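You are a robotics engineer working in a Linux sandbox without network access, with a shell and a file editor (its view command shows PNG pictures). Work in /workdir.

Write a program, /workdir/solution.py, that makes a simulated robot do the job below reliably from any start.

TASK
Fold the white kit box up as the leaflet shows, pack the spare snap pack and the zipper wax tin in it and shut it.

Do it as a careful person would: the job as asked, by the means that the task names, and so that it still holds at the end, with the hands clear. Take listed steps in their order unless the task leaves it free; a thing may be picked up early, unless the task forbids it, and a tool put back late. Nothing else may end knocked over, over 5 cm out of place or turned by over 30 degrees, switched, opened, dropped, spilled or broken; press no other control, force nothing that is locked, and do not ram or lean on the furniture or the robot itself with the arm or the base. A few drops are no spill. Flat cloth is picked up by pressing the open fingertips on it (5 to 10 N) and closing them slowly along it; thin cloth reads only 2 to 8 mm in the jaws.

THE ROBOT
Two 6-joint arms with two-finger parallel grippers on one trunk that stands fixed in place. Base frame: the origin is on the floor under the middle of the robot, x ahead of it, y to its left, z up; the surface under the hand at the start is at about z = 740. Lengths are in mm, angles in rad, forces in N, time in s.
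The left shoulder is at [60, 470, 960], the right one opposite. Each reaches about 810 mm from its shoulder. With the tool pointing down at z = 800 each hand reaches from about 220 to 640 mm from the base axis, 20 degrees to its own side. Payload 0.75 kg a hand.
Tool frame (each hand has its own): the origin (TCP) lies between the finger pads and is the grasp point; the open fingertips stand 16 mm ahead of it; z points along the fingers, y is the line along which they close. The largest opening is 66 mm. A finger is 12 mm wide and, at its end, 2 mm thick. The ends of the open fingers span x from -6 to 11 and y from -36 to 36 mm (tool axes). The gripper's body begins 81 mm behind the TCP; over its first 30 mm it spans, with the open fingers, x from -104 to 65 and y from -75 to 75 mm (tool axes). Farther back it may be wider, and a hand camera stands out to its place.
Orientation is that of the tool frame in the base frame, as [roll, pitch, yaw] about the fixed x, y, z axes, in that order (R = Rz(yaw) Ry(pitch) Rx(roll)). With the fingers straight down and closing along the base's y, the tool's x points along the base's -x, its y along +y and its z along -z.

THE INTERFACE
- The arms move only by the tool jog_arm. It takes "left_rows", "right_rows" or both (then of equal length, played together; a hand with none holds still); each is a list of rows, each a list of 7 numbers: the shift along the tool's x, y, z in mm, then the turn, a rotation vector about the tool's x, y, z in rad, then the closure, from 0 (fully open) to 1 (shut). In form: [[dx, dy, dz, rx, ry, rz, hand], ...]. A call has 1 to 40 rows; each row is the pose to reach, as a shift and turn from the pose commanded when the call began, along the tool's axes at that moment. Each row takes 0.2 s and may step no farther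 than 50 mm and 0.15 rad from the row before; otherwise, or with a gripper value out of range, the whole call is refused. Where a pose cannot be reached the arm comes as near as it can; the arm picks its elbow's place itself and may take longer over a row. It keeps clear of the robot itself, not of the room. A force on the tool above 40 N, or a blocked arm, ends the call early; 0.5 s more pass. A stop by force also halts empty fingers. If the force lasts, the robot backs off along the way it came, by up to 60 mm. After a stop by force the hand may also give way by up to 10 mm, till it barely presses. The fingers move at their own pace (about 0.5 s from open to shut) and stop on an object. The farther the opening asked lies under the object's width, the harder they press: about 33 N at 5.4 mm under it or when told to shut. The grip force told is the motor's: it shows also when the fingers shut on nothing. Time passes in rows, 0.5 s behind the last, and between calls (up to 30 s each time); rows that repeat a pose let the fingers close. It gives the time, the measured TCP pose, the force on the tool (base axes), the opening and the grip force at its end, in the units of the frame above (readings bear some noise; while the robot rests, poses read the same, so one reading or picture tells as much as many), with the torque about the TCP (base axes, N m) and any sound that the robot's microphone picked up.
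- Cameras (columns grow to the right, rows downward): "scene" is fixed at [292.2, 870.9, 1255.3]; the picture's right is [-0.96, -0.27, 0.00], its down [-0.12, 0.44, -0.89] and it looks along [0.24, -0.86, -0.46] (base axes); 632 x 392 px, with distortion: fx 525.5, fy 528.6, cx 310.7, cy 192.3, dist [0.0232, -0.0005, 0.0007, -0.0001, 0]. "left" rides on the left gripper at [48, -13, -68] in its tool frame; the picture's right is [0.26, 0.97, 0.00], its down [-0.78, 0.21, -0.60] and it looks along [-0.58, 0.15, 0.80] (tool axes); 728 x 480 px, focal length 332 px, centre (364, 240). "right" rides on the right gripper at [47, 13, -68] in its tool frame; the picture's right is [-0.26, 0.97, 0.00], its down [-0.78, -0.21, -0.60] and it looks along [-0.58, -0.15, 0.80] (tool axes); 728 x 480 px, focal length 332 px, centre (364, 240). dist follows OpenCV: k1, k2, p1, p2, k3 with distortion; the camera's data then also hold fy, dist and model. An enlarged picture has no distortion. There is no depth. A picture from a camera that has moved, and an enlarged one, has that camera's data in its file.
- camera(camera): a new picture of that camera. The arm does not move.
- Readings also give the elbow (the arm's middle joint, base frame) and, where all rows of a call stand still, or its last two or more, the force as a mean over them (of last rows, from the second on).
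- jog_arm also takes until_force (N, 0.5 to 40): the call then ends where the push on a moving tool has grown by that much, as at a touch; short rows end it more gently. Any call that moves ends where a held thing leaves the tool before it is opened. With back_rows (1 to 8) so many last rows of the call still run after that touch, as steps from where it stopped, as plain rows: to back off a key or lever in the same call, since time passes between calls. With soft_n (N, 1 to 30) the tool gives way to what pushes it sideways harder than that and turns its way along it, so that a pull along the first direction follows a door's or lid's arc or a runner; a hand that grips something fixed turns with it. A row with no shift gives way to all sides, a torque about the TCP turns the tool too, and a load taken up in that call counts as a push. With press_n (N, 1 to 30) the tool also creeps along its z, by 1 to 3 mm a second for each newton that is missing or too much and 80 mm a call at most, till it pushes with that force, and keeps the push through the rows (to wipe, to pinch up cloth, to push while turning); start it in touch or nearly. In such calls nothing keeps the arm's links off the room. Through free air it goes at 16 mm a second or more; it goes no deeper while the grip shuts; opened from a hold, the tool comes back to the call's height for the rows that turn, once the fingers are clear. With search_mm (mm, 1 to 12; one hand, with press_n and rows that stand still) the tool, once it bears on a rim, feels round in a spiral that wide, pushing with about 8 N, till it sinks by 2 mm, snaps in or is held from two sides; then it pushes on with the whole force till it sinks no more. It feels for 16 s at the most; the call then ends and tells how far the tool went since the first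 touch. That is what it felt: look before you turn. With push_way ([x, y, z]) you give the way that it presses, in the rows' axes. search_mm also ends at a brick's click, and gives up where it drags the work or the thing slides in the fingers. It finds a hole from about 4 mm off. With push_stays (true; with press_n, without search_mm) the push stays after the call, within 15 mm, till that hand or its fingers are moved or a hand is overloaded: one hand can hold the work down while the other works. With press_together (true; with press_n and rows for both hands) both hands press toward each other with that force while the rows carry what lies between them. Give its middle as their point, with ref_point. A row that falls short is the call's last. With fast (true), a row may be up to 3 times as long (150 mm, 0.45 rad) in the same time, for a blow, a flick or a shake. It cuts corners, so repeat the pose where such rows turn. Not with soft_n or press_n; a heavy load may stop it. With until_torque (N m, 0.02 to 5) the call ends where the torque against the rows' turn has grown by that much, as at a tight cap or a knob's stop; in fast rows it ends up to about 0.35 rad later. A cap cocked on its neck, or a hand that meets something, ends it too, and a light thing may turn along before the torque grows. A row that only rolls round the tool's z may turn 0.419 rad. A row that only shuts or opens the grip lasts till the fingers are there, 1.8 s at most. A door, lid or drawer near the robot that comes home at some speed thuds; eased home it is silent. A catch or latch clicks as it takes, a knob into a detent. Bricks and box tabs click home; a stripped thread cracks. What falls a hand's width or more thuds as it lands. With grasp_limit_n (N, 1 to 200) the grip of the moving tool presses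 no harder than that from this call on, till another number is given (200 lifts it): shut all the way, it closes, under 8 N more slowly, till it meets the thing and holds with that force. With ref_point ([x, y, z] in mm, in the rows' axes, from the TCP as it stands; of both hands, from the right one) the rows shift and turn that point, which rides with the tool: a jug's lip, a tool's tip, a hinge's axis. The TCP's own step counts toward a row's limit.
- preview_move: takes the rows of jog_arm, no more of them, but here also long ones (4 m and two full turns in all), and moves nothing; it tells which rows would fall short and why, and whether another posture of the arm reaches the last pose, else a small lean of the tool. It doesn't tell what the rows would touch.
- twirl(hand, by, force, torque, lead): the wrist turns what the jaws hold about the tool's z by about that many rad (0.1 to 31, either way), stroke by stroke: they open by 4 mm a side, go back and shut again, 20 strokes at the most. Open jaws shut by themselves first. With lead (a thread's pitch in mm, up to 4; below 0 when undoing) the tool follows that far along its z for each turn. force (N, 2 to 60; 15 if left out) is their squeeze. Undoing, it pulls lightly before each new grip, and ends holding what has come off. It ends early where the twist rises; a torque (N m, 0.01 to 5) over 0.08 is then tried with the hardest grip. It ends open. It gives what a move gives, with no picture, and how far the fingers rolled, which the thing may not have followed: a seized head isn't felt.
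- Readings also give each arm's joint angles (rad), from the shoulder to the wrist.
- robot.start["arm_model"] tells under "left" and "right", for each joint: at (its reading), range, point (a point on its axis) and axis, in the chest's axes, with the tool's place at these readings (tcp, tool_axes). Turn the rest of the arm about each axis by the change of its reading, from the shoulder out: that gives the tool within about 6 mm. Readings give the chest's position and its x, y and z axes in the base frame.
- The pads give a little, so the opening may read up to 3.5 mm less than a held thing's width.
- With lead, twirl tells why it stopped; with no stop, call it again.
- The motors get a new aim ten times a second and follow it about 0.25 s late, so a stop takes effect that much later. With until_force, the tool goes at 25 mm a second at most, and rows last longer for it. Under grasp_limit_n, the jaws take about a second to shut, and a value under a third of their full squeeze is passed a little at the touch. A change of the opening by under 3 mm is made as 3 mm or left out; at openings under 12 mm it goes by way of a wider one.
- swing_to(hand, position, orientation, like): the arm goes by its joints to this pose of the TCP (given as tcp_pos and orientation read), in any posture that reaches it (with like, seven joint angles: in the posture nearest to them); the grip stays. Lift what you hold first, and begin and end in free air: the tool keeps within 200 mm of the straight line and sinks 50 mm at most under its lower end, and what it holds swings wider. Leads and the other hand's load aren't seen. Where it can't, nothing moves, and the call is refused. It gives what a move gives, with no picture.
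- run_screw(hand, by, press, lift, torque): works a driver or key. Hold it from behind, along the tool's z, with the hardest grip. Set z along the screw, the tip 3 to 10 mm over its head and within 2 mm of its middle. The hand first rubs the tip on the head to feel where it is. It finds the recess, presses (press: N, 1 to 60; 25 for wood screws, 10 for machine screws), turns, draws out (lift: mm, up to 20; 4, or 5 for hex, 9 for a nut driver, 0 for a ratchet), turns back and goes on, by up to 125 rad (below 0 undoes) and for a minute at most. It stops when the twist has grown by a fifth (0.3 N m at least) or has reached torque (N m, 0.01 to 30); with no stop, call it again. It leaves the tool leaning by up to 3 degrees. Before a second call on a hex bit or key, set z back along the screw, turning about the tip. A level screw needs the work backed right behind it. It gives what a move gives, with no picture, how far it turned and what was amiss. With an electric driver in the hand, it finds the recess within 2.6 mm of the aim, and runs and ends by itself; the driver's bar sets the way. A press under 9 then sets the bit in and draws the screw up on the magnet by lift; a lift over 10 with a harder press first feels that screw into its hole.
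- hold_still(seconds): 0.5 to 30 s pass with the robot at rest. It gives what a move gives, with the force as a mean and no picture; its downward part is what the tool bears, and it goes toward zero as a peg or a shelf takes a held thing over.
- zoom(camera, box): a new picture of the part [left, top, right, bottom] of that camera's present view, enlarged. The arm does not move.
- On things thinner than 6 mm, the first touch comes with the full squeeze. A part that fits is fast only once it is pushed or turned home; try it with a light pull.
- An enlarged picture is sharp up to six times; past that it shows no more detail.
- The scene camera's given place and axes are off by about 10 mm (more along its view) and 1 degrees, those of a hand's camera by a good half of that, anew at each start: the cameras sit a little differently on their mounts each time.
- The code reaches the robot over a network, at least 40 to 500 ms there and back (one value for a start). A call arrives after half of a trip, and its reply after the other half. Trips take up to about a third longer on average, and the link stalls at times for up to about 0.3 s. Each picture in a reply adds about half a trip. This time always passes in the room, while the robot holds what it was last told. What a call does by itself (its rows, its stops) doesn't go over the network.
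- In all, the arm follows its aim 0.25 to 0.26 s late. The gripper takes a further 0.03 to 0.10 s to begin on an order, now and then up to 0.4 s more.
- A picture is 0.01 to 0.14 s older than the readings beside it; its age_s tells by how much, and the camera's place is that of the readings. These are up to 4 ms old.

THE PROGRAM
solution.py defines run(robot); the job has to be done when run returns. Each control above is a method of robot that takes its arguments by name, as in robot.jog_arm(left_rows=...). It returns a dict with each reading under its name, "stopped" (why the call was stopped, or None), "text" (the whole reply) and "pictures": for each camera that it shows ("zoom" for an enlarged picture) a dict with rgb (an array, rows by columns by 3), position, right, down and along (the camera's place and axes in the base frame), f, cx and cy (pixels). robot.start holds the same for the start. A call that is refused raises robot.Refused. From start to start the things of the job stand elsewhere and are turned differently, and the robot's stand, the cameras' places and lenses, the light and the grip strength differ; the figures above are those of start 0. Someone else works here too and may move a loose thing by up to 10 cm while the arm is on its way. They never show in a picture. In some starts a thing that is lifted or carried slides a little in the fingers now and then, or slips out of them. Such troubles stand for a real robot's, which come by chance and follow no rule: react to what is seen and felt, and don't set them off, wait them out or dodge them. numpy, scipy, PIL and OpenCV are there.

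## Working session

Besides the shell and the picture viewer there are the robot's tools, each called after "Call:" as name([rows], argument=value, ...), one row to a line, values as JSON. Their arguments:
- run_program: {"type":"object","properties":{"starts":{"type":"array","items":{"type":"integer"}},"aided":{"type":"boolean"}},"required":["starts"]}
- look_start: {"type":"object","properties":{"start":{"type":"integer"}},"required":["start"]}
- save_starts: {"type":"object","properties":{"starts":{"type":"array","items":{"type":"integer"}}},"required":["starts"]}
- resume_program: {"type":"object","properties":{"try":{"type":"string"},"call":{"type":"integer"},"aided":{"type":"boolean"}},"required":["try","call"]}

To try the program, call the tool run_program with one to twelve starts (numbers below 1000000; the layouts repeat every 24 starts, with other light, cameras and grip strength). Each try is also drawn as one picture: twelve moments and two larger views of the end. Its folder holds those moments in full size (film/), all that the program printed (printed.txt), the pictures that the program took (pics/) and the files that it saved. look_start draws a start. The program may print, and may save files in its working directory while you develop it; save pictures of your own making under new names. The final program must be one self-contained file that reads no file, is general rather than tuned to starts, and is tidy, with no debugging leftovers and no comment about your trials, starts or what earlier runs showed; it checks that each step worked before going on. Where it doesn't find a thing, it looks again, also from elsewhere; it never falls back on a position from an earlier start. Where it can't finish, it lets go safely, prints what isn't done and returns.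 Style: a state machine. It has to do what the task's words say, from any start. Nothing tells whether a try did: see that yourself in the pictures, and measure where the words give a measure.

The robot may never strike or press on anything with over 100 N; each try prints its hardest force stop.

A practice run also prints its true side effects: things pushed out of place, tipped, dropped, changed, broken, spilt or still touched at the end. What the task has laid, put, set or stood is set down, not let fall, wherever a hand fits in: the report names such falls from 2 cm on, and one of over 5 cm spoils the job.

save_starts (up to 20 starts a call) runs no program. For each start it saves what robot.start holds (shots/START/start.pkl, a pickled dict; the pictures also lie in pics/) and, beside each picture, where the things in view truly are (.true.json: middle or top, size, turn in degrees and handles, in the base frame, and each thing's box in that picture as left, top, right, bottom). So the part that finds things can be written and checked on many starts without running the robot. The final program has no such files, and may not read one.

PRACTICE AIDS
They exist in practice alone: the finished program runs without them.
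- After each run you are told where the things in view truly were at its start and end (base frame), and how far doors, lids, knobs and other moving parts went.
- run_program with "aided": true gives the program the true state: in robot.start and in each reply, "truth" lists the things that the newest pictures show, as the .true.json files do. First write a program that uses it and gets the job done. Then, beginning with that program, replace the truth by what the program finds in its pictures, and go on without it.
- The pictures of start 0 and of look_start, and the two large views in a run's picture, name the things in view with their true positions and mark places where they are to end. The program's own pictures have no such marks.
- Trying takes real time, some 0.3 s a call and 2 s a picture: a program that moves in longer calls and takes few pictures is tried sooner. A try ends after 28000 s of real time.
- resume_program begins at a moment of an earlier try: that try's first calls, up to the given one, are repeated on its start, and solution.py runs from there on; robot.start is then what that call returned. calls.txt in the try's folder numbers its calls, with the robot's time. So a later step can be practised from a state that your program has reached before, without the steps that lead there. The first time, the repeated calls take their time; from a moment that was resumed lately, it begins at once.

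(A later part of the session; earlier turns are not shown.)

```bash
cd /workdir; cat src/pack.py
```

```text
from craft import *
# ---8<---
# ---------------------------------------------------------------- packing and shutting

SQUEEZE = 14.0
FLAP = 45.8
TUCK_SLOPE = 150


class Packer(Folder):
    """Puts the things into the box and shuts it."""

    def __init__(self, robot):
        super().__init__(robot)
        self.held = self.on_lid = None

    # -- packing

    def lies_inside(self, item):
        """Whether the thing lies on the box's floor, clear of where the wings and the flap come down."""
        corners = apply(inv(self.box.T) @ item.T, item.corners)
        return np.abs(corners[:, 0]).max() < 75 and np.abs(corners[:, 1] - 5).max() < 56

    def places_for(self, item):
        """Where across the box the thing may be put, beside what lies there already."""
        taken = [apply(inv(self.box.T) @ other.T, other.corners)[:, 0] for other in self.items
                 if other is not item and other.packed]
        half = item.corners[:, 0].max()
        for side in (1, -1):
            inner = max((side * corners).max() for corners in taken) if taken else -np.inf
            if inner + 2 * half + 5 < 72:
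                yield side * (np.clip((inner + 72) / 2, abs(item.across), 70 - half) if taken else abs(item.across))

    def without(self, item):
        """The same scene, in which the thing is no obstacle."""
        trial = copy.copy(self)
        trial.items = [other for other in self.items if other is not item]
        return trial

    def plan_transfer(self, item):
        """A hand, and its poses for taking the thing and for setting it down."""
        trial = self.without(item)
        walls, options = standing(self.box), []

        def fits(hand, step, room):
            return trial.allowed(hand, [step, step.shifted(80 * Z)]) and clearance(hand, step, walls) > room
        for hand, (grasp, turns) in itertools.product(HANDS, item.grasps()):
            pick = next((step for gap in (OPEN, item.width + 10) if fits(hand, step := Step(item.T @ grasp, gap), 3)), None)
            for turn, across in itertools.product(turns, self.places_for(item)) if pick else ():
                put = Step(self.box.T @ pose(rot(Z * turn * RAD), [across, 3, 2 * HALF_CARD]) @ grasp, item.width + 9)
                if fits(hand, put, 1):
                    spare = min(0.3, *(self[hand].spare(step.T) for step in (pick, put)))
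                    wrist = abs(joints(hand, pick.T)[5] - joints(hand, put.T)[5])
                    options.append((spare - 2 * (1 + grasp[2, 2]) - 0.03 * wrist, hand, pick, put))
        if not options:
            raise Stuck(f"no hand can take the {item.name} to the box")
        return max(options, key=lambda option: option[0])[1:]

    def aim_at(self, hand, item):
        """Looks at the thing from the hand above it; tells whether it lies where it was thought to."""
        view = self.picture(hand)
        share, T = item.fit(view, item.T, 10)
        if share < 0.5:
            self.spot_items([view, self.picture("scene")])
            return False
        moved, item.T = offset(T, item.T), T
        return np.linalg.norm(moved[:2]) < 8 and abs(moved[5]) < 0.15

    def transfer(self, item):
        """Takes the thing and sets it down in the box, carrying it as low as the walls allow."""
        for _ in range(4):
            hand, pick, put = self.plan_transfer(item)
            self.approach(**{hand: pick.shifted(70 * Z)})
            before = item.T
            if self.aim_at(hand, item):
                break
            if not item.seen:
                raise Stuck(f"the {item.name} is no longer there")
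        else:
            raise Stuck(f"the {item.name} does not stay in one place")
        pick = Step(item.T @ inv(before) @ pick.T, pick.gap)
        self.place(60, **{hand: [pick.shifted(30 * Z), pick]})
        self.grip(hand, 0, grasp_limit_n=SQUEEZE)
        self.held, item.put = (hand, item, pick), False
        self.probe(hand, pick)
        self.carry_item([Step(pick.shifted(70 * Z).T, 0.0)], 80)
        self.set_down(put, self.confirm)
        item.put = True
        self.park(hand)

    def holds_item(self):
        hand, item, _ = self.held
        return item.width - 7 < self[hand].gap < item.width + 4

    def carry_item(self, way, speed):
        hand, item, _ = self.held
        if not (self.holds_item() and self.place(speed, 2.5, **{hand: way}) and self.holds_item()):
            raise Stuck(f"the {item.name} is not in the fingers")

    def set_down(self, put, check=None):
        """Takes the held thing over the walls to a place, lowers it until it is borne there, and lets it go."""
        hand, item, pick = self.held
        self.carry_item(self.route(hand, self[hand].step, Step(put.shifted(68 * Z).T, 0.0), 1, TABLE + 72), 150)
        if check:
            check()
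        self.carry_item([Step(put.shifted(8 * Z).T, 0.0)], 60)
        self.move(20, **{hand: [Step(put.T, 0.0, -1.5 * Z)]})
        self.probe(hand, put)
        self.grip(hand, put.gap, grasp_limit_n=200)
        self.held, item.T = None, put.T @ inv(pick.T) @ item.T
        self.move(60, True, **{hand: [self[hand].step.shifted(70 * Z)]})

    def plan_fetch(self, item):
        """A way for a fingertip to draw a far thing over the table to where a hand can take it."""
        trial = self.without(item)
        others = np.vstack([card_points(self.box), trial.obstacles])
        top = apply(item.T, THICKNESS * Z) - 8 * lift(self.room.inward)
        trial.room = copy.copy(self.room)
        trial.room.back = max(self.room.back + 10, self.room.depth(top) + 28)
        hand = min(HANDS, key=lambda hand: np.linalg.norm(top - SHOULDER[hand]))
        heading, there = heading_of(top - SHOULDER[hand]), copy.copy(item)
        for far, turn in itertools.product((70, 110, 150, 190), (0, 25, -25, 50, -50, 75, -75)):
            shift = rot(Z * (heading + turn) * RAD) @ X * -far
            there.T = pose(p=0.8 * shift) @ item.T
            gaps = np.linalg.norm((others[:, None] - [top + shift * t for t in (0.33, 0.67, 1)])[..., :2], axis=-1)
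            if gaps.min() > 48 and self.room.depth(top + shift) > 60:
                if self.without(item).imagine(self.box, lambda rig: rig.plan_transfer(there)):
                    for pitch, swing, roll in itertools.product((75, 65, 58, 52), (0, -15, 15), (0, 90, -90, 150, -150)):
                        way = [fingertip(pointing(heading + swing, pitch, roll), top + shift * t) for t in np.linspace(0, 1, 5)]
                        if trial.allowed(hand, way + [Step(way[0].shifted(60 * Z).T, OPEN)]):
                            if all(clearance(hand, step, standing(self.box)) > 8 for step in way):
                                return hand, way
        raise Stuck(f"the {item.name} is out of reach")

    def fetch(self, item):
        hand, way = self.plan_fetch(item)
        self.approach(**{hand: Step(way[0].shifted(60 * Z).T, OPEN)})
        if self.aim_at(hand, item):
            hand, way = self.plan_fetch(item)
            self.place(60, **{hand: [way[0].shifted(10 * Z)]})
            self.move(30, **{hand: [way[0], Step(way[0].T, 0.0, -6 * Z)]})
            self.move(50, **{hand: [Step(step.T, 0.0, -6 * Z) for step in way[1:]]})
            self.release(hand)
        self.park(hand)

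    # -- shutting

    def closed_to(self, slope, flap=None):
        """The box with its lid turned so far over from flat, the back wall having gone first."""
        back = min(90, slope - ramp(slope, (40, 0), (100, 10)))
        return self.box.bent({"back": back, "lid": slope - back, "flap": flap or self.box.angles["flap"]})

    def closer(self, slope, swing, flip):
        """The shut fingers on the outside of the lid. They begin at its end and slide toward its crease."""
        point = apply(self.closed_to(slope).frames()["lid"], [0, LID_END - ramp(slope, (60, 12), (125, 63)), -HALF_CARD])
        R = Crease(self.box, "back").facing(ramp(slope, (90, 32), (150, 50)), swing, flip)
        return Step(holding(R, [2.5, 0, TIP], point), 0.0)

    def tucks(self, top):
        """Ways for the free hand: a fence before the front wall, then its upright fingers push the flap's edge in."""
        back = self.box.T[:3, 1]
        for swing, roll, pitch in itertools.product((0, 15, -15, 30, -30), (0, 180), (42, 50)):
            low, steep = (pointing(self.box.yaw + 90, p, 0) @ rot(X * swing * RAD) @ rot(Z * roll * RAD) for p in (pitch, 66))
            corner = max(block((-3, 8), [0], [TIP]), key=lambda p: (steep @ p)[2])
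            fence = Step(holding(low, corner, self.box.point(0, -69.5, 45)), 0.0 if swing else 50.0)
            edges = [apply(self.closed_to(TUCK_SLOPE, flap).frames()["flap"], [0, LID_END + FLAP, -HALF_CARD])
                     for flap in np.linspace(min(self.box.angles["flap"], 70) - 8, top, 8)]
            arc = [Step(holding(steep, corner, edge - 9 * Z), 0.0) for edge in edges]
            yield [fence.shifted(-30 * back), fence], [arc[0].shifted(-30 * back)], arc

    def plan_shut(self, top=107):
        """The hand for the lid and how it is turned, and the other hand's way."""
        hand = Crease(self.box, "back").hand()
        swept = np.vstack([standing(self.closed_to(slope), ["front", "top", "inner"]) for slope in range(110, TUCK_SLOPE + 1, 8)])
        for turned in itertools.product(SWINGS, (90, -90)):
            way = [self.closer(slope, *turned) for slope in np.linspace(25, 180, 12)]
            if self.allowed(hand, way + [self.above(hand, way[0]), self.above(hand, way[-1])]):
                taken = Sweep(hand, [self.closer(slope, *turned) for slope in (TUCK_SLOPE, 166)])
                ways = ((fence, start, arc) for fence, start, arc in self.tucks(top)
                        if taken.leaves(arc[-1]) > 4 and clearance(OTHER[hand], fence[-1], swept) > 5)
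                if tuck := self.imagine(self.box, lambda rig: rig.choose(OTHER[hand], ways, standing(self.box, carried_by("back")), 0)):
                    return hand, turned, tuck
        raise Stuck("the hands have no room to shut the box")

    def turn_lid(self, slope, speed):
        """Takes the finger on the lid along with it to a slope, pushing harder while the lid lags."""
        hand, turned = self.on_lid
        now, goal = self.box.angles["back"] + self.box.angles["lid"], self.closer(slope, *turned)
        self.work(speed, hand, [self.closer(s, *turned) for s in np.linspace(now, slope, math.ceil(abs(slope - now) / 10) + 1)[1:]])
        self.box, self.unsure = self.closed_to(slope), ["back", "lid"]
        inward = self.box.frames()["lid"][:3, 2]
        for force in (1.5, 3, 4.5, 6, 8):
            if (tip_of(goal.T) - self[hand].tip) @ inward < 2.5:
                break
            self.probe(hand, goal)
            self.work(speed, hand, [Step(goal.T, 0.0, force * inward)])
        self.probe(hand, goal)

    def reach_for_lid(self):
        """Sets one hand behind the lid and the other as a fence before the front wall; gives the fence's way back."""
        hand, turned, (fence, _, _) = self.arrange(lambda rig: rig.plan_shut(), *STATIONS["lid"])
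        first = self.closer(self.box.angles["back"] + self.box.angles["lid"] - 15, *turned)
        self.on_lid = hand, turned
        self.approach(**{hand: first.shifted(30 * self.box.T[:3, 1]), OTHER[hand]: fence[0]})
        self.place(50, **{hand: [first], OTHER[hand]: fence[1:]})
        return {OTHER[hand]: fence[:1]}

    def lower_lid(self):
        """Pushes the back wall upright and the lid over until its flap hangs just above the front wall."""
        away = self.reach_for_lid()
        self.turn_lid(TUCK_SLOPE, 40)
        self.move(60, True, **away)

    def tuck_flap(self, top):
        """Bends the flap in with the free hand and lowers the lid until the flap has passed the front wall."""
        hand = OTHER[self.on_lid[0]]
        fence, start, arc = self.plan_shut(top)[2]
        back = self.box.T[:3, 1]
        self.place(60, **{hand: start})
        self.work(25, hand, arc)
        if (lag := (tip_of(arc[-1].T) - self[hand].tip) @ back) > 4:
            self.work(25, hand, [self[hand].step.shifted(min(lag - 3, 8) * back)])
        self.probe(hand, arc[-1])
        self.turn_lid(166, 20)
        self.move(50, True, **{hand: [arc[-1].shifted(10 * Z - 45 * back), Step(fence[0].shifted(-30 * back).T, OPEN)]})

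    def flap_inside(self):
        """Whether the box's front looks evenly pale. A flap that sticks out shows its brown edge and shades the wall."""
        view = self.picture(OTHER[self.on_lid[0]])
        across, height = np.meshgrid(np.arange(-40, 41, 4), np.arange(20, 72, 0.5))
        pixels = view.project(apply(self.box.T, np.stack([across, np.full(across.shape, -68), height], -1)))
        pallor = np.percentile(map_coordinates(view.pallor, pixels.T[::-1], order=1), 60, axis=0)
        return pallor.min() > 0.25 * np.percentile(pallor, 90)

    def press_lid(self):
        hand, turned = self.on_lid
        self.turn_lid(180, 20)
        self.move(20, **{hand: [Step(self.closer(180, *turned).T, 0.0, self[hand].push - 3 * Z)]})
        self.probe(hand)
        self.wait(6)
        self.box = self.box.bent(SHUT)
        self.release(hand)
        self.park(OTHER[hand])
        self.park(hand)
```

```bash
cd /workdir; cat src/job.py; cat src/ops.py
```

```text
from pack import *
from collections import Counter
# ---8<---
# ---------------------------------------------------------------- the job

# For each kind of panel: how far it is turned, for how many seconds, how far at most, where it should come to rest, and where at least.
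BENDS = {"side": (157, 6, 168, 87.5, 83), "front": (92, 3, 92, 45, 28), "wing": (168, 5, 176, 97, 92),
         "flap": (120, 2, 135, 60, 48), "back": (97, 4, 100, 40, 28)}
ATTEMPTS = 5


class Job(Packer):
    """The state machine. Each state does one thing, looks at the result, and names the state to go on with."""

    def __init__(self, robot):
        super().__init__(robot)
        self.tops = {name: bend[0] for name, bend in BENDS.items()}
        self.attempts = Counter()
        self.interrupted = None

    def attempt(self, what):
        self.attempts[what] += 1
        if self.attempts[what] > ATTEMPTS:
            raise GiveUp(f"{what} did not work")

    def bend(self, *names):
        """Folds the first of the panels that does not stand high enough yet; tells whether there was one."""
        _, seconds, most, rest, least = BENDS[kind(names[0])]
        for name in names:
            if self.box.angles[name] < least:
                self.attempt(f"folding {name}")
                self.turn_up(name, self.tops[kind(name)], seconds, rest)
                self.look()
                if self.box.angles[name] > 0.7 * rest:
                    self.tops[kind(name)] = min(most, self.tops[kind(name)] + (rest - self.box.angles[name]) / SET)
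                return True
        return False

    def survey(self):
        self.attempt("finding the box")
        self.calibrate()
        self.look()
        return "sides"

    def sides(self):
        return "sides" if self.bend(("side", -1), ("side", 1)) else "ears"

    def ears(self):
        for s, w in itertools.product((-1, 1), (1, -1)):
            if self.box.angles["ear", s, w] < 65:
                self.attempt(f"folding {'ear', s, w}")
                self.fold_ear(s, w)
                self.look()
                return "ears"
        return "front"

    def front(self):
        return "front" if self.bend("front") else "roll"

    def roll(self):
        self.attempt("rolling the front wall")
        if self.roll_front() or self.clicks >= 2:
            self.unsure = ["front"]
        self.look()
        return "lock" if self.box.angles["front"] > 80 and not self.rolled_badly() else "roll"

    def rolled_badly(self):
        return self.box.angles["top"] + self.box.angles["inner"] < 150

    def lock(self):
        """Presses the tabs home. If their clicks are not heard, it presses over each and looks whether the wall stays rolled."""
        self.attempt("locking the tabs")
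        for across in (0, 47, -47):
            self.lock_tabs(across)
            if self.clicks >= 2:
                break
        self.box = self.box.bent(ROLLED)
        self.unsure = ["front"] if self.clicks >= 2 else ["front", "top", "inner"]
        self.look()
        if self.box.angles["front"] < 80 or self.rolled_badly():
            return "roll"
        self.box = self.box.bent(ROLLED)
        return "wings"

    def wings(self):
        return "wings" if self.bend(("wing", -1), ("wing", 1)) else "flap"

    def flap(self):
        return "flap" if self.bend("flap") else "back"

    def back(self):
        return "back" if self.bend("back") else "pack"

    def pack(self):
        for item in self.items:
            if not item.seen:
                self.search(item)
            item.packed = item.put and self.lies_inside(item)
        if not any(item.packed for item in self.items):
            self.arrange(lambda rig: rig.plan_shut(), *STATIONS["lid"])
        if not (left := [item for item in self.items if not item.packed]):
            return "lower"
        if near := [item for item in left if self.imagine(self.box, lambda rig: rig.plan_transfer(item))]:
            self.attempt(f"packing the {near[0].name}")
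            self.transfer(near[0])
        else:
            item = min(left, key=lambda item: self.room.depth(item.T[:3, 3]))
            self.attempt(f"drawing the {item.name} nearer")
            self.fetch(item)
        self.look()
        return "pack"

    def lower(self):
        self.attempt("lowering the lid")
        if self.box.angles["back"] + self.box.angles["lid"] > 155:
            self.reach_for_lid()
            return "shut"
        self.lower_lid()
        return "tuck"

    def tuck(self):
        self.attempt("tucking the flap in")
        self.tuck_flap(107 + 2 * self.attempts["tucking the flap in"])
        if self.flap_inside():
            return "shut"
        self.turn_lid(TUCK_SLOPE, 20)
        self.follow()
        return "tuck"

    def shut(self):
        self.press_lid()
        self.wait(3)
        self.look()
        return "done" if self.box.angles["back"] + self.box.angles["lid"] > 172 else "lower"

    def recover(self):
        self.back_off()
        if self.interrupted != "survey":
            self.look()
        return "lower" if self.interrupted in ("tuck", "shut") else self.interrupted

    def back_off(self):
        """Puts back a thing that is still held, lets go of the card, and takes the hands away."""
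        if self.held and self.holds_item():
            self.set_down(self.held[2])
        self.held = None
        for hand in HANDS:
            self.grip(hand, min(OPEN, self[hand].gap + 20), grasp_limit_n=200)
        self.park(*HANDS)

    def run(self, state="survey"):
        while state != "done":
            try:
                state = getattr(self, state)()
            except Stuck as trouble:
                print(f"In state {state}: {trouble}.")
                self.attempt(f"getting on in state {state}")
                if state != "recover":
                    self.interrupted, state = state, "recover"
from job import *
from dev import extra
import pickle,time,os
np.set_printoptions(precision=1,suppress=True,linewidth=200)
import builtins,sys
if 'mock' not in sys.argv[0] and os.path.exists('solution.py') and os.getcwd()!='/workdir':
    _P=builtins.print;_L=open('log.txt','w',buffering=1);builtins.print=lambda *a,**k:_P(*a,file=_L)
NAMES={'front':'front wall','top':'wall top','inner':'inner wall','back':'back wall','lid':'lid','flap':'lid flap'}
for s,n in ((-1,'left'),(1,'right')):
    NAMES['side',s]=n+' side';NAMES['wing',s]=n+' lid wing';NAMES['ear',s,-1]=n+' front ear';NAMES['ear',s,1]=n+' back ear'
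def short(k): return k if isinstance(k,str) else k[0][0]+''.join('-+'[x>0] for x in k[1:])
def packv(v):
    d={k:x for k,x in v.__dict__.items() if k not in('smooth','hidden','shade','rgb','pallor')};d['png']=cv2.imencode('.png',v.rgb)[1];return d
def unpackv(d):
    v=View(dict(rgb=cv2.imdecode(d['png'],1),f=d['focus'][0],fy=d['focus'][1],cx=d['centre'][0],cy=d['centre'][1],position=d['told'][:3,3],right=d['told'][:3,0],down=d['told'][:3,1],along=d['told'][:3,2]),d['camera'],d['tool']);v.eye=d['eye'];return v
def fmt(A): return ' '.join(f'{short(k)}={v:.0f}' for k,v in A.items() if abs(v)>.9 and not(k[0] in('side','ear') and A.get('inner',0)>80 and abs(v-91)<3.5))
class Ops(Job):
    truth=None;t=0;n=0;mock=False;cheat=True;stop=None;cap=760
    def take(s,r):
        super().take(r)
        if s.truth is None: s.truth={};s.n=-1
        s.t=r.get('time_s',s.t);s.n+=1
        if s.n>s.cap: raise GiveUp('cap')
        for t in r.get('truth') or []:
            k=t['name'].replace('white kit box ','');o=s.truth.get(k)
            if o and 'centre' in t and k in('white kit box','spare snap pack','zipper wax tin') and (math.dist(o['centre'],t['centre'])>25 or t['tilt']>6 and t['tilt']>o['tilt']+3): print('  ~',s.n,k,o['centre'],'->',t['centre'],'tilt',t['tilt']) if k!='white kit box' or not s.__dict__.get('moving') else 0
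            s.truth[k]=t
        e=[l for l in extra(r) if l.strip()] if 'text' in r else []
        if e and 'time_s' in r and len(r.get('pictures') or [])<2: print('  !',s.n,[l[:160] for l in e])
        return r
    def true_angles(s): return {k:float(s.truth[n]['now']) for k,n in NAMES.items() if n in s.truth}
    def true_error(s):
        t=s.truth.get('white kit box')
        return f"tilt {t['tilt']} true-est {np.r_[np.array(t['centre'][:2])-s.box.T[:2,3],(t['yaw']-s.box.yaw+90)%180-90]}" if t else ''
    def views(s):
        s.last=super().views();return s.last
    def follow(s):
        if s.mock: s.unsure=[];return [1]
        before,creases=s.box,list(s.unsure)
        import rig;t0=rig.track;got=[]
        rig.track=lambda *a:(got.append(t0(*a)),got[0])[1]
        r=super().follow();rig.track=t0;A=s.true_angles()
        o='est: '+' '.join(f'{short(k)}={v:.0f}' for k,v in got[0].box.angles.items() if k in creases or abs(v-A.get(k,v))>9)+f' fit {got[0].share:.2f}'
        print(f'look #{s.n} t={s.t:.0f}',fmt(A),o,'moved',offset(s.box.T,before.T)[[0,1,5]]/[1,1,RAD],s.true_error())
        pickle.dump(dict(views=[packv(v) for v in s.last],creases=creases,before=before,box=s.box,true=A,truth=s.truth.get('white kit box'),hands={h:s[h].step for h in HANDS},items=[it.T for it in s.items],n=s.n),open('looks.pkl','ab'))
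        return r
    def spot_items(s,views):
        if s.mock:
            for it in s.items:
                t=s.truth[it.name];it.seen=True
                if it.T is None: it.T=pose(rot(Z*t['yaw']*RAD),[*t['centre'][:2],TABLE])
            return
        super().spot_items(views)
        print('    items',*[None if not it.seen else (np.array(s.truth[it.name]['centre'][:2])-it.T[:2,3]).round() if it.name in s.truth else it.T[:2,3].round() for it in s.items])
    def confirm(s):
        if s.mock: return
        import rig;F=rig.Fit;got=[]
        rig.Fit=lambda *a,**k:(got.append(F(*a,**k)),got[0])[1]
        try: super().confirm()
        finally: rig.Fit=F;f=got[0];print('    confirm',f.expected,round(f.share,2),offset(f.box.T,s.box.T)[[0,1,5]]/[1,1,RAD])
    def probe(s,hand,step=None):
        if s.mock or not s.truth: print('    probe gap',s[hand].gap,'F',s[hand].force,'err',None if step is None else s[hand].tip-tip_of(step.T));return
        F=s[hand].force;s.picture('scene');print('    probe',fmt(s.true_angles()),s.true_error(),'gap',s[hand].gap,'F',F,'err',None if step is None else s[hand].tip-tip_of(step.T))
    def aim_at(s,hand,item):
        if s.mock: return True
        T=item.T;r=super().aim_at(hand,item);print('    aim',r,None if item.T is None else offset(item.T,T)[[0,1,5]]/[1,1,RAD]);return r
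    def attempt(s,what):
        print('#--',what,s.attempts[what]+1,'call',s.n);super().attempt(what)
    def press(b,force=HOLD,**steps):
        if len(steps)==1:
            for h,st in steps.items(): print('  holder',h,apply(inv(b.box.T),tip_of(st.T))[:2].round(),'pitch',round(math.asin(-st.T[2,2])/RAD))
        super().press(force,**steps)
    def carry(b,goal):
        print('#carry',goal.T[:2,3],round(goal.yaw));b.moving=1;super().carry(goal)
    def slide(b,goal):
        print('#slide',goal.T[:2,3],round(goal.yaw));b.moving=1;super().slide(goal)
    def arrange(b,*a):
        r=super().arrange(*a);b.moving=0;return r
    def fetch(s,item):
        print('#fetch',item.name)
        if s.mock: w=s.plan_fetch(item)[1]
        super().fetch(item)
        if s.mock: item.T=pose(p=tip_of(w[-1].T)-tip_of(w[0].T))@item.T
    def search(s,item):
        print('#search',item.name);super().search(item)
    def roll_front(s):
        r=super().roll_front();s.clicks+=2*s.mock;return r
    def flap_inside(s):
        if s.mock: return True
        r=super().flap_inside();print('    flap inside',r,fmt(s.true_angles()));return r
    def calibrate(s):
        super().calibrate();print('misfits',s.calibration.misfits,'room',round(heading_of(s.room.inward),1),round(s.room.edge),round(s.room.back))
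    def save(s,tag):
        if s.mock: return
        d={k:v for k,v in s.__dict__.items() if k not in('robot','reply','last')};c=d['calibration']=copy.copy(s.calibration);c.fits=[]
        v=d['scene']=copy.copy(s.scene);v.rgb=v.smooth=v.hidden=v.shade=v.pallor=None
        pickle.dump(d,open(f'state_{s.n}.pkl','wb'));print('#== state',tag,'call',s.n)
    @classmethod
    def load(c,robot,path):
        s=c.__new__(c);s.__dict__.update(pickle.load(open(path,'rb')));s.robot=robot;s.reply=robot.start
        for it in s.items: it.seen=getattr(it,'seen',it.T is not None);it.put=getattr(it,'put',it.packed)
        s.__dict__={'unsure':[],'held':None}|s.__dict__
        return s
def _saving(name):
    def state(s):
        if name==s.stop: return 'done'
        s.save(name);return getattr(Job,name)(s)
    setattr(Ops,name,state)
for _n in 'sides ears front roll lock wings flap back pack lower tuck shut'.split(): _saving(_n)
def go(robot,path=None,state='survey',**k):
    b=Ops.load(robot,path) if path else Ops(robot);b.__dict__.update(k)
    try: b.run(state);print('END done')
    except (Stuck,GiveUp) as e: print('END',e)
    return b
```

```bash
cd /workdir; cat src/rig.py
```

```text
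from things import *
# ---8<---
# ---------------------------------------------------------------- moving and looking

HOLD, SLIDE = 13.0, 10.0
# How a lid that has been let go may stand: shut, ajar with its flap inside, or sprung open.
SHUT = {"back": 88, "lid": 93, "flap": 87}
LID_STATES = (SHUT, {"back": 87, "lid": 78, "flap": 95}, {"back": 49, "lid": 46, "flap": 60}, {"back": 45, "lid": 20, "flap": 60})
PARKED = {hand: Step(holding(pointing(-e * 65, 74, 0), TIP * Z, [330, e * 220, 980]), OPEN) for hand, e in zip(HANDS, (1, -1))}


class Rig(Arms):
    """The two arms and the cameras, with what is known of the table and the box."""

    def __init__(self, robot):
        super().__init__(robot)
        self.scene = View(robot.start["pictures"]["scene"], "scene")
        self.calibration = Calibration(self.scene)
        self.box, self.room = Box.at(450, 0, 0), None
        self.unsure = []
        self.items = kit()

    @property
    def obstacles(self):
        return np.vstack([np.empty((0, 3))] + [item.points() for item in self.items if item.T is not None])

    # -- looking

    def picture(self, camera):
        picture = self.take(self.robot.camera(camera=camera))["pictures"][camera]
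        view = View(picture, camera, self[camera].q if camera in HANDS else None)
        view.eye = self.calibration.eye(view)
        return view

    def close_up(self, points, margin=25):
        """An enlarged picture of the points from the scene camera."""
        self.scene.eye = self.calibration.eye(self.scene)
        pixels = self.scene.project(points)
        low, high = pixels.min(0) - margin, pixels.max(0) + margin
        frame = np.r_[low, high].clip(0, np.tile(self.scene.size, 2))
        view = View(self.take(self.robot.zoom(camera="scene", box=[int(c) for c in frame]))["pictures"]["zoom"], "scene")
        view.eye = self.calibration.eye(view)
        return view

    def viewpoints(self, hand, count):
        """Poses that show the flat blank to a hand's camera from very different postures of the arm."""
        poses, other = [], Sweep(OTHER[hand], [self[OTHER[hand]].step])
        for far in (220, 300, 380, 460):
            for u, v, turn, pitch, roll in itertools.product(
                    (-40, 40), (-50, 50, 130), (-60, -30, 0, 30, 60), (55, 70, 85), (0, 60, -60, 110, -110)):
                target = self.box.point(u, v)
                R = pointing(heading_of(target - SHOULDER[hand]) + turn, pitch, roll)
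                step = Step(holding(R, apply(MOUNT[hand], far * Z), target), OPEN)
                if (R @ MOUNT[hand][:3, 2])[2] < -0.6 and tip_of(step.T)[2] > TABLE + 95 and self[hand].spare(step.T) > 0.12:
                    if self.roomy(hand, step, 38) and other.leaves(step) > 38:
                        poses.append((joints(hand, step.T), step))
            if far >= 300 and len(poses) > 40:
                break
        chosen = [min(poses, key=lambda p: np.linalg.norm(p[0] - self[hand].q))]
        while len(chosen) < count:
            chosen.append(max(poses, key=lambda p: min(np.linalg.norm((p[0] - c[0]) * [3, 2, 2, 1, 1, 0.5]) for c in chosen)))
        return [step for _, step in min(itertools.permutations(chosen), key=lambda order: np.abs(np.diff(
            [self[hand].q, *(q for q, _ in order), self[hand].q], axis=0)).max(1).sum())]

    def fit_blank(self, view, box, mm):
        doubt = spread(view.eye[:3, 3] - box.T[:3, 3], 10, 0.04) + np.diag([15, 15, 0.1, 0.001, 0.001, 0.05]) ** 2
        return Fit([view], box, doubt, mm=mm)

    def calibrate(self):
        """Finds the flat blank and the table, and with the blank as a target the errors of the arms and the cameras."""
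        self.park(*HANDS)
        calibration, views = self.calibration, [self.picture(camera) for camera in ("scene", *HANDS)]
        guesses = [guess for view in views for guess in search_box(view, self.box, 400, 180)[:2]]
        fit, guess = max(((self.fit_blank(views[0], guess, 30), guess) for guess in guesses), key=lambda pair: pair[0].count)
        if fit.share < 0.5:
            raise Stuck("the flat box is not to be seen")
        calibration.fits = [fit]
        self.box = calibration.solve(guess)
        self.room = Room([self.picture("scene")], self.box)
        first = self.fit_blank(self.close_up(self.box.corners()), self.box, 10)
        calibration.fits = [first]
        for hand in HANDS:
            views = []
            for step in self.viewpoints(hand, 4):
                self.travel(**{hand: step})
                views.append(self.picture(hand))
                fit = self.fit_blank(views[-1], self.box, 50)
                if fit.share > 0.7 and fit.count > 90:
                    calibration.fits.append(fit)
                    self.box = calibration.solve(self.box)
            calibration.fingers[hand] = fit_fingers(views, self[hand].gap)[:2]
            self.park(hand)
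        again = self.close_up(self.box.corners())
        again.eye = first.views[0].eye @ inv(first.views[0].told) @ again.told
        if Fit([again], first.box, np.eye(6) * 1e-8, mm=2).share < max(0.45, 0.7 * first.share):
            raise Stuck("the box was moved while the cameras were being set up")
        self.box = calibration.solve(self.box)
        for hand in HANDS:
            self[hand].offset = calibration.offsets(hand)[0]
        views = [self.picture(camera) for camera in ("scene", *HANDS)] + [copy.copy(fit.views[0]) for fit in calibration.fits[1:]]
        for view in views:
            view.eye = calibration.eye(view)
        self.room = Room(views, self.box)

    def spot(self, item, views):
        """Looks for a thing to pack, first where it was last seen."""
        fits = [item.fit(view, item.T, 6) for view in views if item.T is not None]
        if max((share for share, _ in fits), default=0) < 0.75:
            fits += [item.locate(view, place) for view in views for place in item.blobs(view, self.room)]
        share, T = max(fits, default=(0, None), key=lambda fit: fit[0])
        item.seen = share > 0.5
        if item.seen:
            item.T = T

    def lookouts(self, target):
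        """Poses from which a hand's camera looks down on a point of the table."""
        for hand in sorted(HANDS, key=lambda hand: np.linalg.norm(target - SHOULDER[hand])):
            for turn, pitch in itertools.product((0, 30, -30), (100, 90, 80, 70)):
                R = pointing(heading_of(target - SHOULDER[hand]) + turn, pitch, 0)
                step = self.above(hand, Step(holding(R, apply(MOUNT[hand], [0, -50, 300]), target), OPEN))
                if self.allowed(hand, [step]):
                    yield hand, step

    def look_around(self, last):
        """Views from the hands' cameras: of where something was last seen, and then of the whole table."""
        for target in last + [self.table_point(depth, across) for depth in (120, 270) for across in (-300, 0, 300)]:
            for hand, step in itertools.islice(self.lookouts(target), 1):
                self.travel(**{hand: step})
                view = self.picture(hand)
                self.park(hand)
                yield view

    def search(self, item):
        for view in self.look_around([] if item.T is None else [item.T[:3, 3]]):
            self.spot(item, [view])
            if item.seen:
                return
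        raise Stuck(f"the {item.name} is not to be seen")

    def table_point(self, depth, across):
        """The point of the table that lies so far in from its edge and so far to the robot's left."""
        inward = self.room.inward
        left, ahead = np.array([-inward[1], inward[0]]), (self.room.edge + depth) * inward
        return lift(ahead + left * (across - ahead[1] / left[1]), TABLE)

    def views(self):
        return [self.close_up(np.vstack([self.box.corners(), self.box.point(0, 0, 110)]))] + [self.picture(hand) for hand in HANDS]

    def follow(self):
        """Finds the box near where it should be, and how far the creases are bent that have been worked on."""
        views = self.views()
        others = [self.box.bent(angles) for angles in LID_STATES if "lid" in self.unsure]
        fit = track(views, [self.box] + others, self.unsure)
        if fit.share > 0.45:
            self.box, self.unsure = fit.box.level(), []
            return views[1:]
        return None

    def look(self):
        """Finds the box, wherever it has got to, and the things to pack."""
        scene = self.picture("scene")
        elsewhere = itertools.chain([scene], self.look_around([self.box.T[:3, 3]]))
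        expected = self.box
        while not (views := self.follow()):
            self.box = expected
            if not (view := next(elsewhere, None)):
                raise Stuck("the box is not to be seen")
            self.box = find_again([view] + [self.picture(hand) for hand in HANDS], expected).box.level()
        self.spot_items([scene] + views)

    def confirm(self):
        """Makes sure that nobody has moved the box while the hands were on their way to it."""
        fit = Fit([self.close_up(self.box.corners())], self.box, ON_TABLE, mm=8)
        if fit.expected > 80 and fit.share < 0.2:
            raise Stuck("the box is no longer where it was")

    def spot_items(self, views):
        for item in self.items:
            self.spot(item, views)

    # -- moving through free air

    def roomy(self, hand, step, margin=8):
        """Whether the hand keeps off the table, the robot's stand and what stands behind the box."""
        points = apply(step.T, hand_shape(hand, 6 * round(step.gap / 6))[0][:88])
        if points[32:, 2].min() < TABLE + margin or ((points[:, 0] < STAND[0]) & (points[:, 2] < STAND[1])).any():
            return False
        if self.room is None:
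            return True
        if points[:, 2].min() < TABLE - 2:
            tips, roots = points[:32].reshape(2, 4, 4, 3).swapaxes(0, 1)[:2]
            fingers = np.linspace(tips, roots, 25)
            if self.room.depth(fingers[fingers[..., 2] < TABLE + 1]).max() > -6:
                return False
        return self.room.depth(points).max() < self.room.back - margin and clearance(hand, step, self.obstacles) > margin

    def allowed(self, hand, steps):
        return all(self[hand].spare(step.T) > 0 and self.roomy(hand, step) for step in steps)

    def above(self, hand, step, height=None):
        """The same pose, high enough to pass over the box."""
        height = height or max(self.box.corners()[:, 2].max(), TABLE + 25) + 25
        return step.shifted(Z * max(0, height - hand_points(hand, step)[:, 2].min()))

    def route(self, hand, start, goal, straight, height=None):
        """A way over the box that turns the wrist evenly in its joints; straight keeps the fingertips on a line."""
        a, b = joints(hand, start.T), joints(hand, goal.T)
        steps = []
        for t in np.linspace(0, 1, math.ceil(np.abs(b - a).max() / 0.1) + 2)[1:-1]:
            step = Step(forward(hand, a + (b - a) * t), goal.gap)
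            shift = straight * (tip_of(blend(start.T, goal.T, t)) - tip_of(step.T))
            steps.append(self.above(hand, step.shifted(shift), height))
        return steps + [goal]

    def best_route(self, hand, goal, others):
        """The way to the goal that leaves the most room to the other arm at its given steps, and that room."""
        start, taken = self[hand].step, Sweep(OTHER[hand], others)

        def room(way):
            turns = np.abs(np.diff([joints(hand, step.T) for step in [start] + way], axis=0)).max()
            return min(25, *map(taken.leaves, way)) - 50 * (turns > 0.3 or not self.allowed(hand, way[:-1]))
        best = (-np.inf, None)
        for straight in (1, 0.5, 0, None):
            way = (self.route(hand, start, goal, straight) if straight is not None else
                   self.route(hand, start, PARKED[hand], 0) + self.route(hand, PARKED[hand], goal, 0))
            best = max(best, (room(way), way), key=lambda option: option[0])
            if best[0] >= 25:
                break
        return best

    def travel(self, **goals):
        """Takes the hands to the goals, together if they have the room, else one after the other."""
        plans = {}
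        for first in goals:
            second = OTHER[first]
            room, way = self.best_route(first, goals[first], [self[second].step])
            if second not in goals:
                plans[room] = [{first: way}]
                continue
            more, last = self.best_route(second, goals[second], [self[first].step] + way)
            if min(room, more) > 15:
                plans = {room: [{first: way, second: last}]}
                break
            more, last = self.best_route(second, goals[second], [goals[first]])
            plans[min(room, more)] = [{first: way}, {second: last}]
        for ways in plans[max(plans)]:
            count = max(map(len, ways.values()))
            if not self.move(230, True, **{hand: way + way[-1:] * (count - len(way)) for hand, way in ways.items()}):
                raise Stuck("an arm was stopped on its way")

    def rise(self, *hands):
        self.move(120, True, **{hand: [self.above(hand, self[hand].step.shifted(Z))] for hand in hands})

    def park(self, *hands):
        self.rise(*hands)
        self.travel(**{hand: PARKED[hand] for hand in hands})

    def approach(self, **goals):
        """Goes over the box to the goals and down to them."""
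        self.rise(*goals)
        self.travel(**{hand: self.above(hand, goal) for hand, goal in goals.items()})
        if not any(self[hand].push.any() for hand in HANDS):
            self.confirm()
        if not self.place(100, **{hand: [goal] for hand, goal in goals.items()}):
            raise Stuck("a hand met something on its way down")

    # -- pressing on the card

    def press(self, force=HOLD, **steps):
        self.approach(**{hand: step.shifted(10 * Z) for hand, step in steps.items()})
        self.move(30, **{hand: [step, Step(step.T, step.gap, -force * Z)] for hand, step in steps.items()})

    def release(self, *hands):
        self.move(40, **{hand: [self[hand].step.shifted(0 * Z), self[hand].step.shifted(10 * Z)] for hand in hands})

    def holder(self, hand, spots, taken):
        """The best way for a hand to press on one of the spots, which are given best first."""
        options = []
        for (k, spot), turn, pitch, roll in itertools.product(
                enumerate(spots), (0, -30, 30, -60, 60), (85, 75, 66, 58, 50, 42, 34), (0, 90, -90, 180)):
            options.append((k * 3 + (85 - pitch) / 4 + abs(turn) / 30, spot, turn, pitch, roll))
        best = (-np.inf, None)
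        for _, spot, turn, pitch, roll in sorted(options, key=lambda option: option[0]):
            if self.room.depth(spot) < 15:
                continue
            step = fingertip(pointing(heading_of(spot - SHOULDER[hand]) + turn, pitch, roll), spot)
            if self.allowed(hand, [step, step.shifted(90 * Z)]):
                room = taken.leaves(step)
                if room > best[0]:
                    best = (room, step)
                if room > 12:
                    break
        if best[0] < 6:
            raise Stuck("no room for the holding hand")
        return best[1]

    # -- sliding the box over the table

    def kept_on_table(self, box):
        """The box, shifted so that it keeps off the back of the table and the things on it, and does not tip over its edge."""
        corners, inward = box.corners(), lift(self.room.inward)
        shift = min(0, self.room.back - 3 - self.room.depth(corners).max())
        shift = max(shift, 35 - self.room.depth(box.point(0, 45)),
                    (STAND[0] - 3 - corners[corners[:, 2] > TABLE + 30, 0].min(initial=1e3)) / inward[0])
        box = Box(pose(p=inward * shift) @ box.T, box.angles)
        low = card_points(box)
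        low = low[low[:, 2] < TABLE + THICKNESS + 4]
        for item in self.items:
            if item.T is not None and not item.packed:
                away = np.cross(Z, inward) * np.sign(np.cross(Z, inward) @ (box.T[:3, 3] - item.T[:3, 3]))
                ahead, aside = (low - item.T[:3, 3]) @ away, (low - item.T[:3, 3]) @ inward
                near = np.abs(aside) < 55
                shift = away * (np.sqrt(55 ** 2 - aside[near] ** 2) - ahead[near]).max(initial=0)
                box, low = Box(pose(p=shift) @ box.T, box.angles), low + shift
        return box

    def slide_path(self, goal):
        pivot = pose(p=45 * Y)
        a, b = self.box.T @ pivot, goal.T @ pivot
        count = math.ceil(max(np.linalg.norm(a[:3, 3] - b[:3, 3]) / 25, np.linalg.norm(offset(a, b)[3:]) / 0.15))
        path = [self.box]
        for t in np.linspace(0, 1, count + 1)[1:]:
            T = pose(blend(a, b, t)[:3, :3], blend(a, b, min(1, 1.6 * t))[:3, 3])
            path.append(self.kept_on_table(Box(T @ inv(pivot), self.box.angles)))
        return path

    def sliders(self, path):
        """Ways for both hands to keep a fingertip on the card while it follows the path; None if there are none."""
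        probes = [path[k] for k in sorted({round(t) for t in np.linspace(0, len(path) - 1, 4)})]
        walls = [standing(box) for box in probes]
        spots = self.box.flat_spots()

        def steps(hand, boxes, spot, pitch, roll):
            points = [box.point(*spot, 2 * HALF_CARD) for box in boxes]
            return [fingertip(pointing(heading_of(p - SHOULDER[hand]), pitch, roll), p) for p in points]

        def options(hand):
            for spot in spots:
                if min(self.room.depth(box.point(*spot)) for box in probes) < 15:
                    continue
                for roll in (0, 90, -90, 180):
                    for pitch in (82, 72, 62, 52):
                        way = steps(hand, probes, spot, pitch, roll)
                        if self.allowed(hand, way) and all(clearance(hand, *pair) > 6 for pair in zip(way, walls)):
                            yield way, (spot, pitch, roll)
                            break

        def worth(pair):
            (_, (a, pitch_a, _)), (_, (b, pitch_b, _)) = pair
            return min(math.dist(a, b), 320) + min(pitch_a, pitch_b)
        for (left, one), (right, two) in sorted(itertools.product(*map(options, HANDS)), key=worth, reverse=True):
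            if math.dist(one[0], two[0]) > (170 if len(path) > 4 else 90) and all(
                    Sweep("left", [a]).leaves(b) > 18 for a, b in zip(left[::-1], right[::-1])):
                left, right = steps("left", path, *one), steps("right", path, *two)
                if all(Sweep("left", [a]).leaves(b) > 12 for a, b in zip(left, right)):
                    return {"left": left, "right": right}
        return None

    def slide(self, goal):
        """One stroke with a fingertip of each hand on the card. The card lags, so the stroke goes a little past the goal."""
        path = self.slide_path(goal)
        path.append(Box(blend(path[-2].T, path[-1].T, 1.3), goal.angles))
        while not (ways := self.sliders(path)):
            if len(path) <= 2:
                raise Stuck("the hands cannot reach the box together")
            path = path[:max(2, len(path) * 2 // 3)]
        self.press(SLIDE, **{hand: way[0] for hand, way in ways.items()})
        self.move(60, **{hand: [Step(step.T, 0.0, -SLIDE * Z) for step in way[1:]] for hand, way in ways.items()})
        self.release(*HANDS)
        self.box = path[-1]
        self.park(*HANDS)
```

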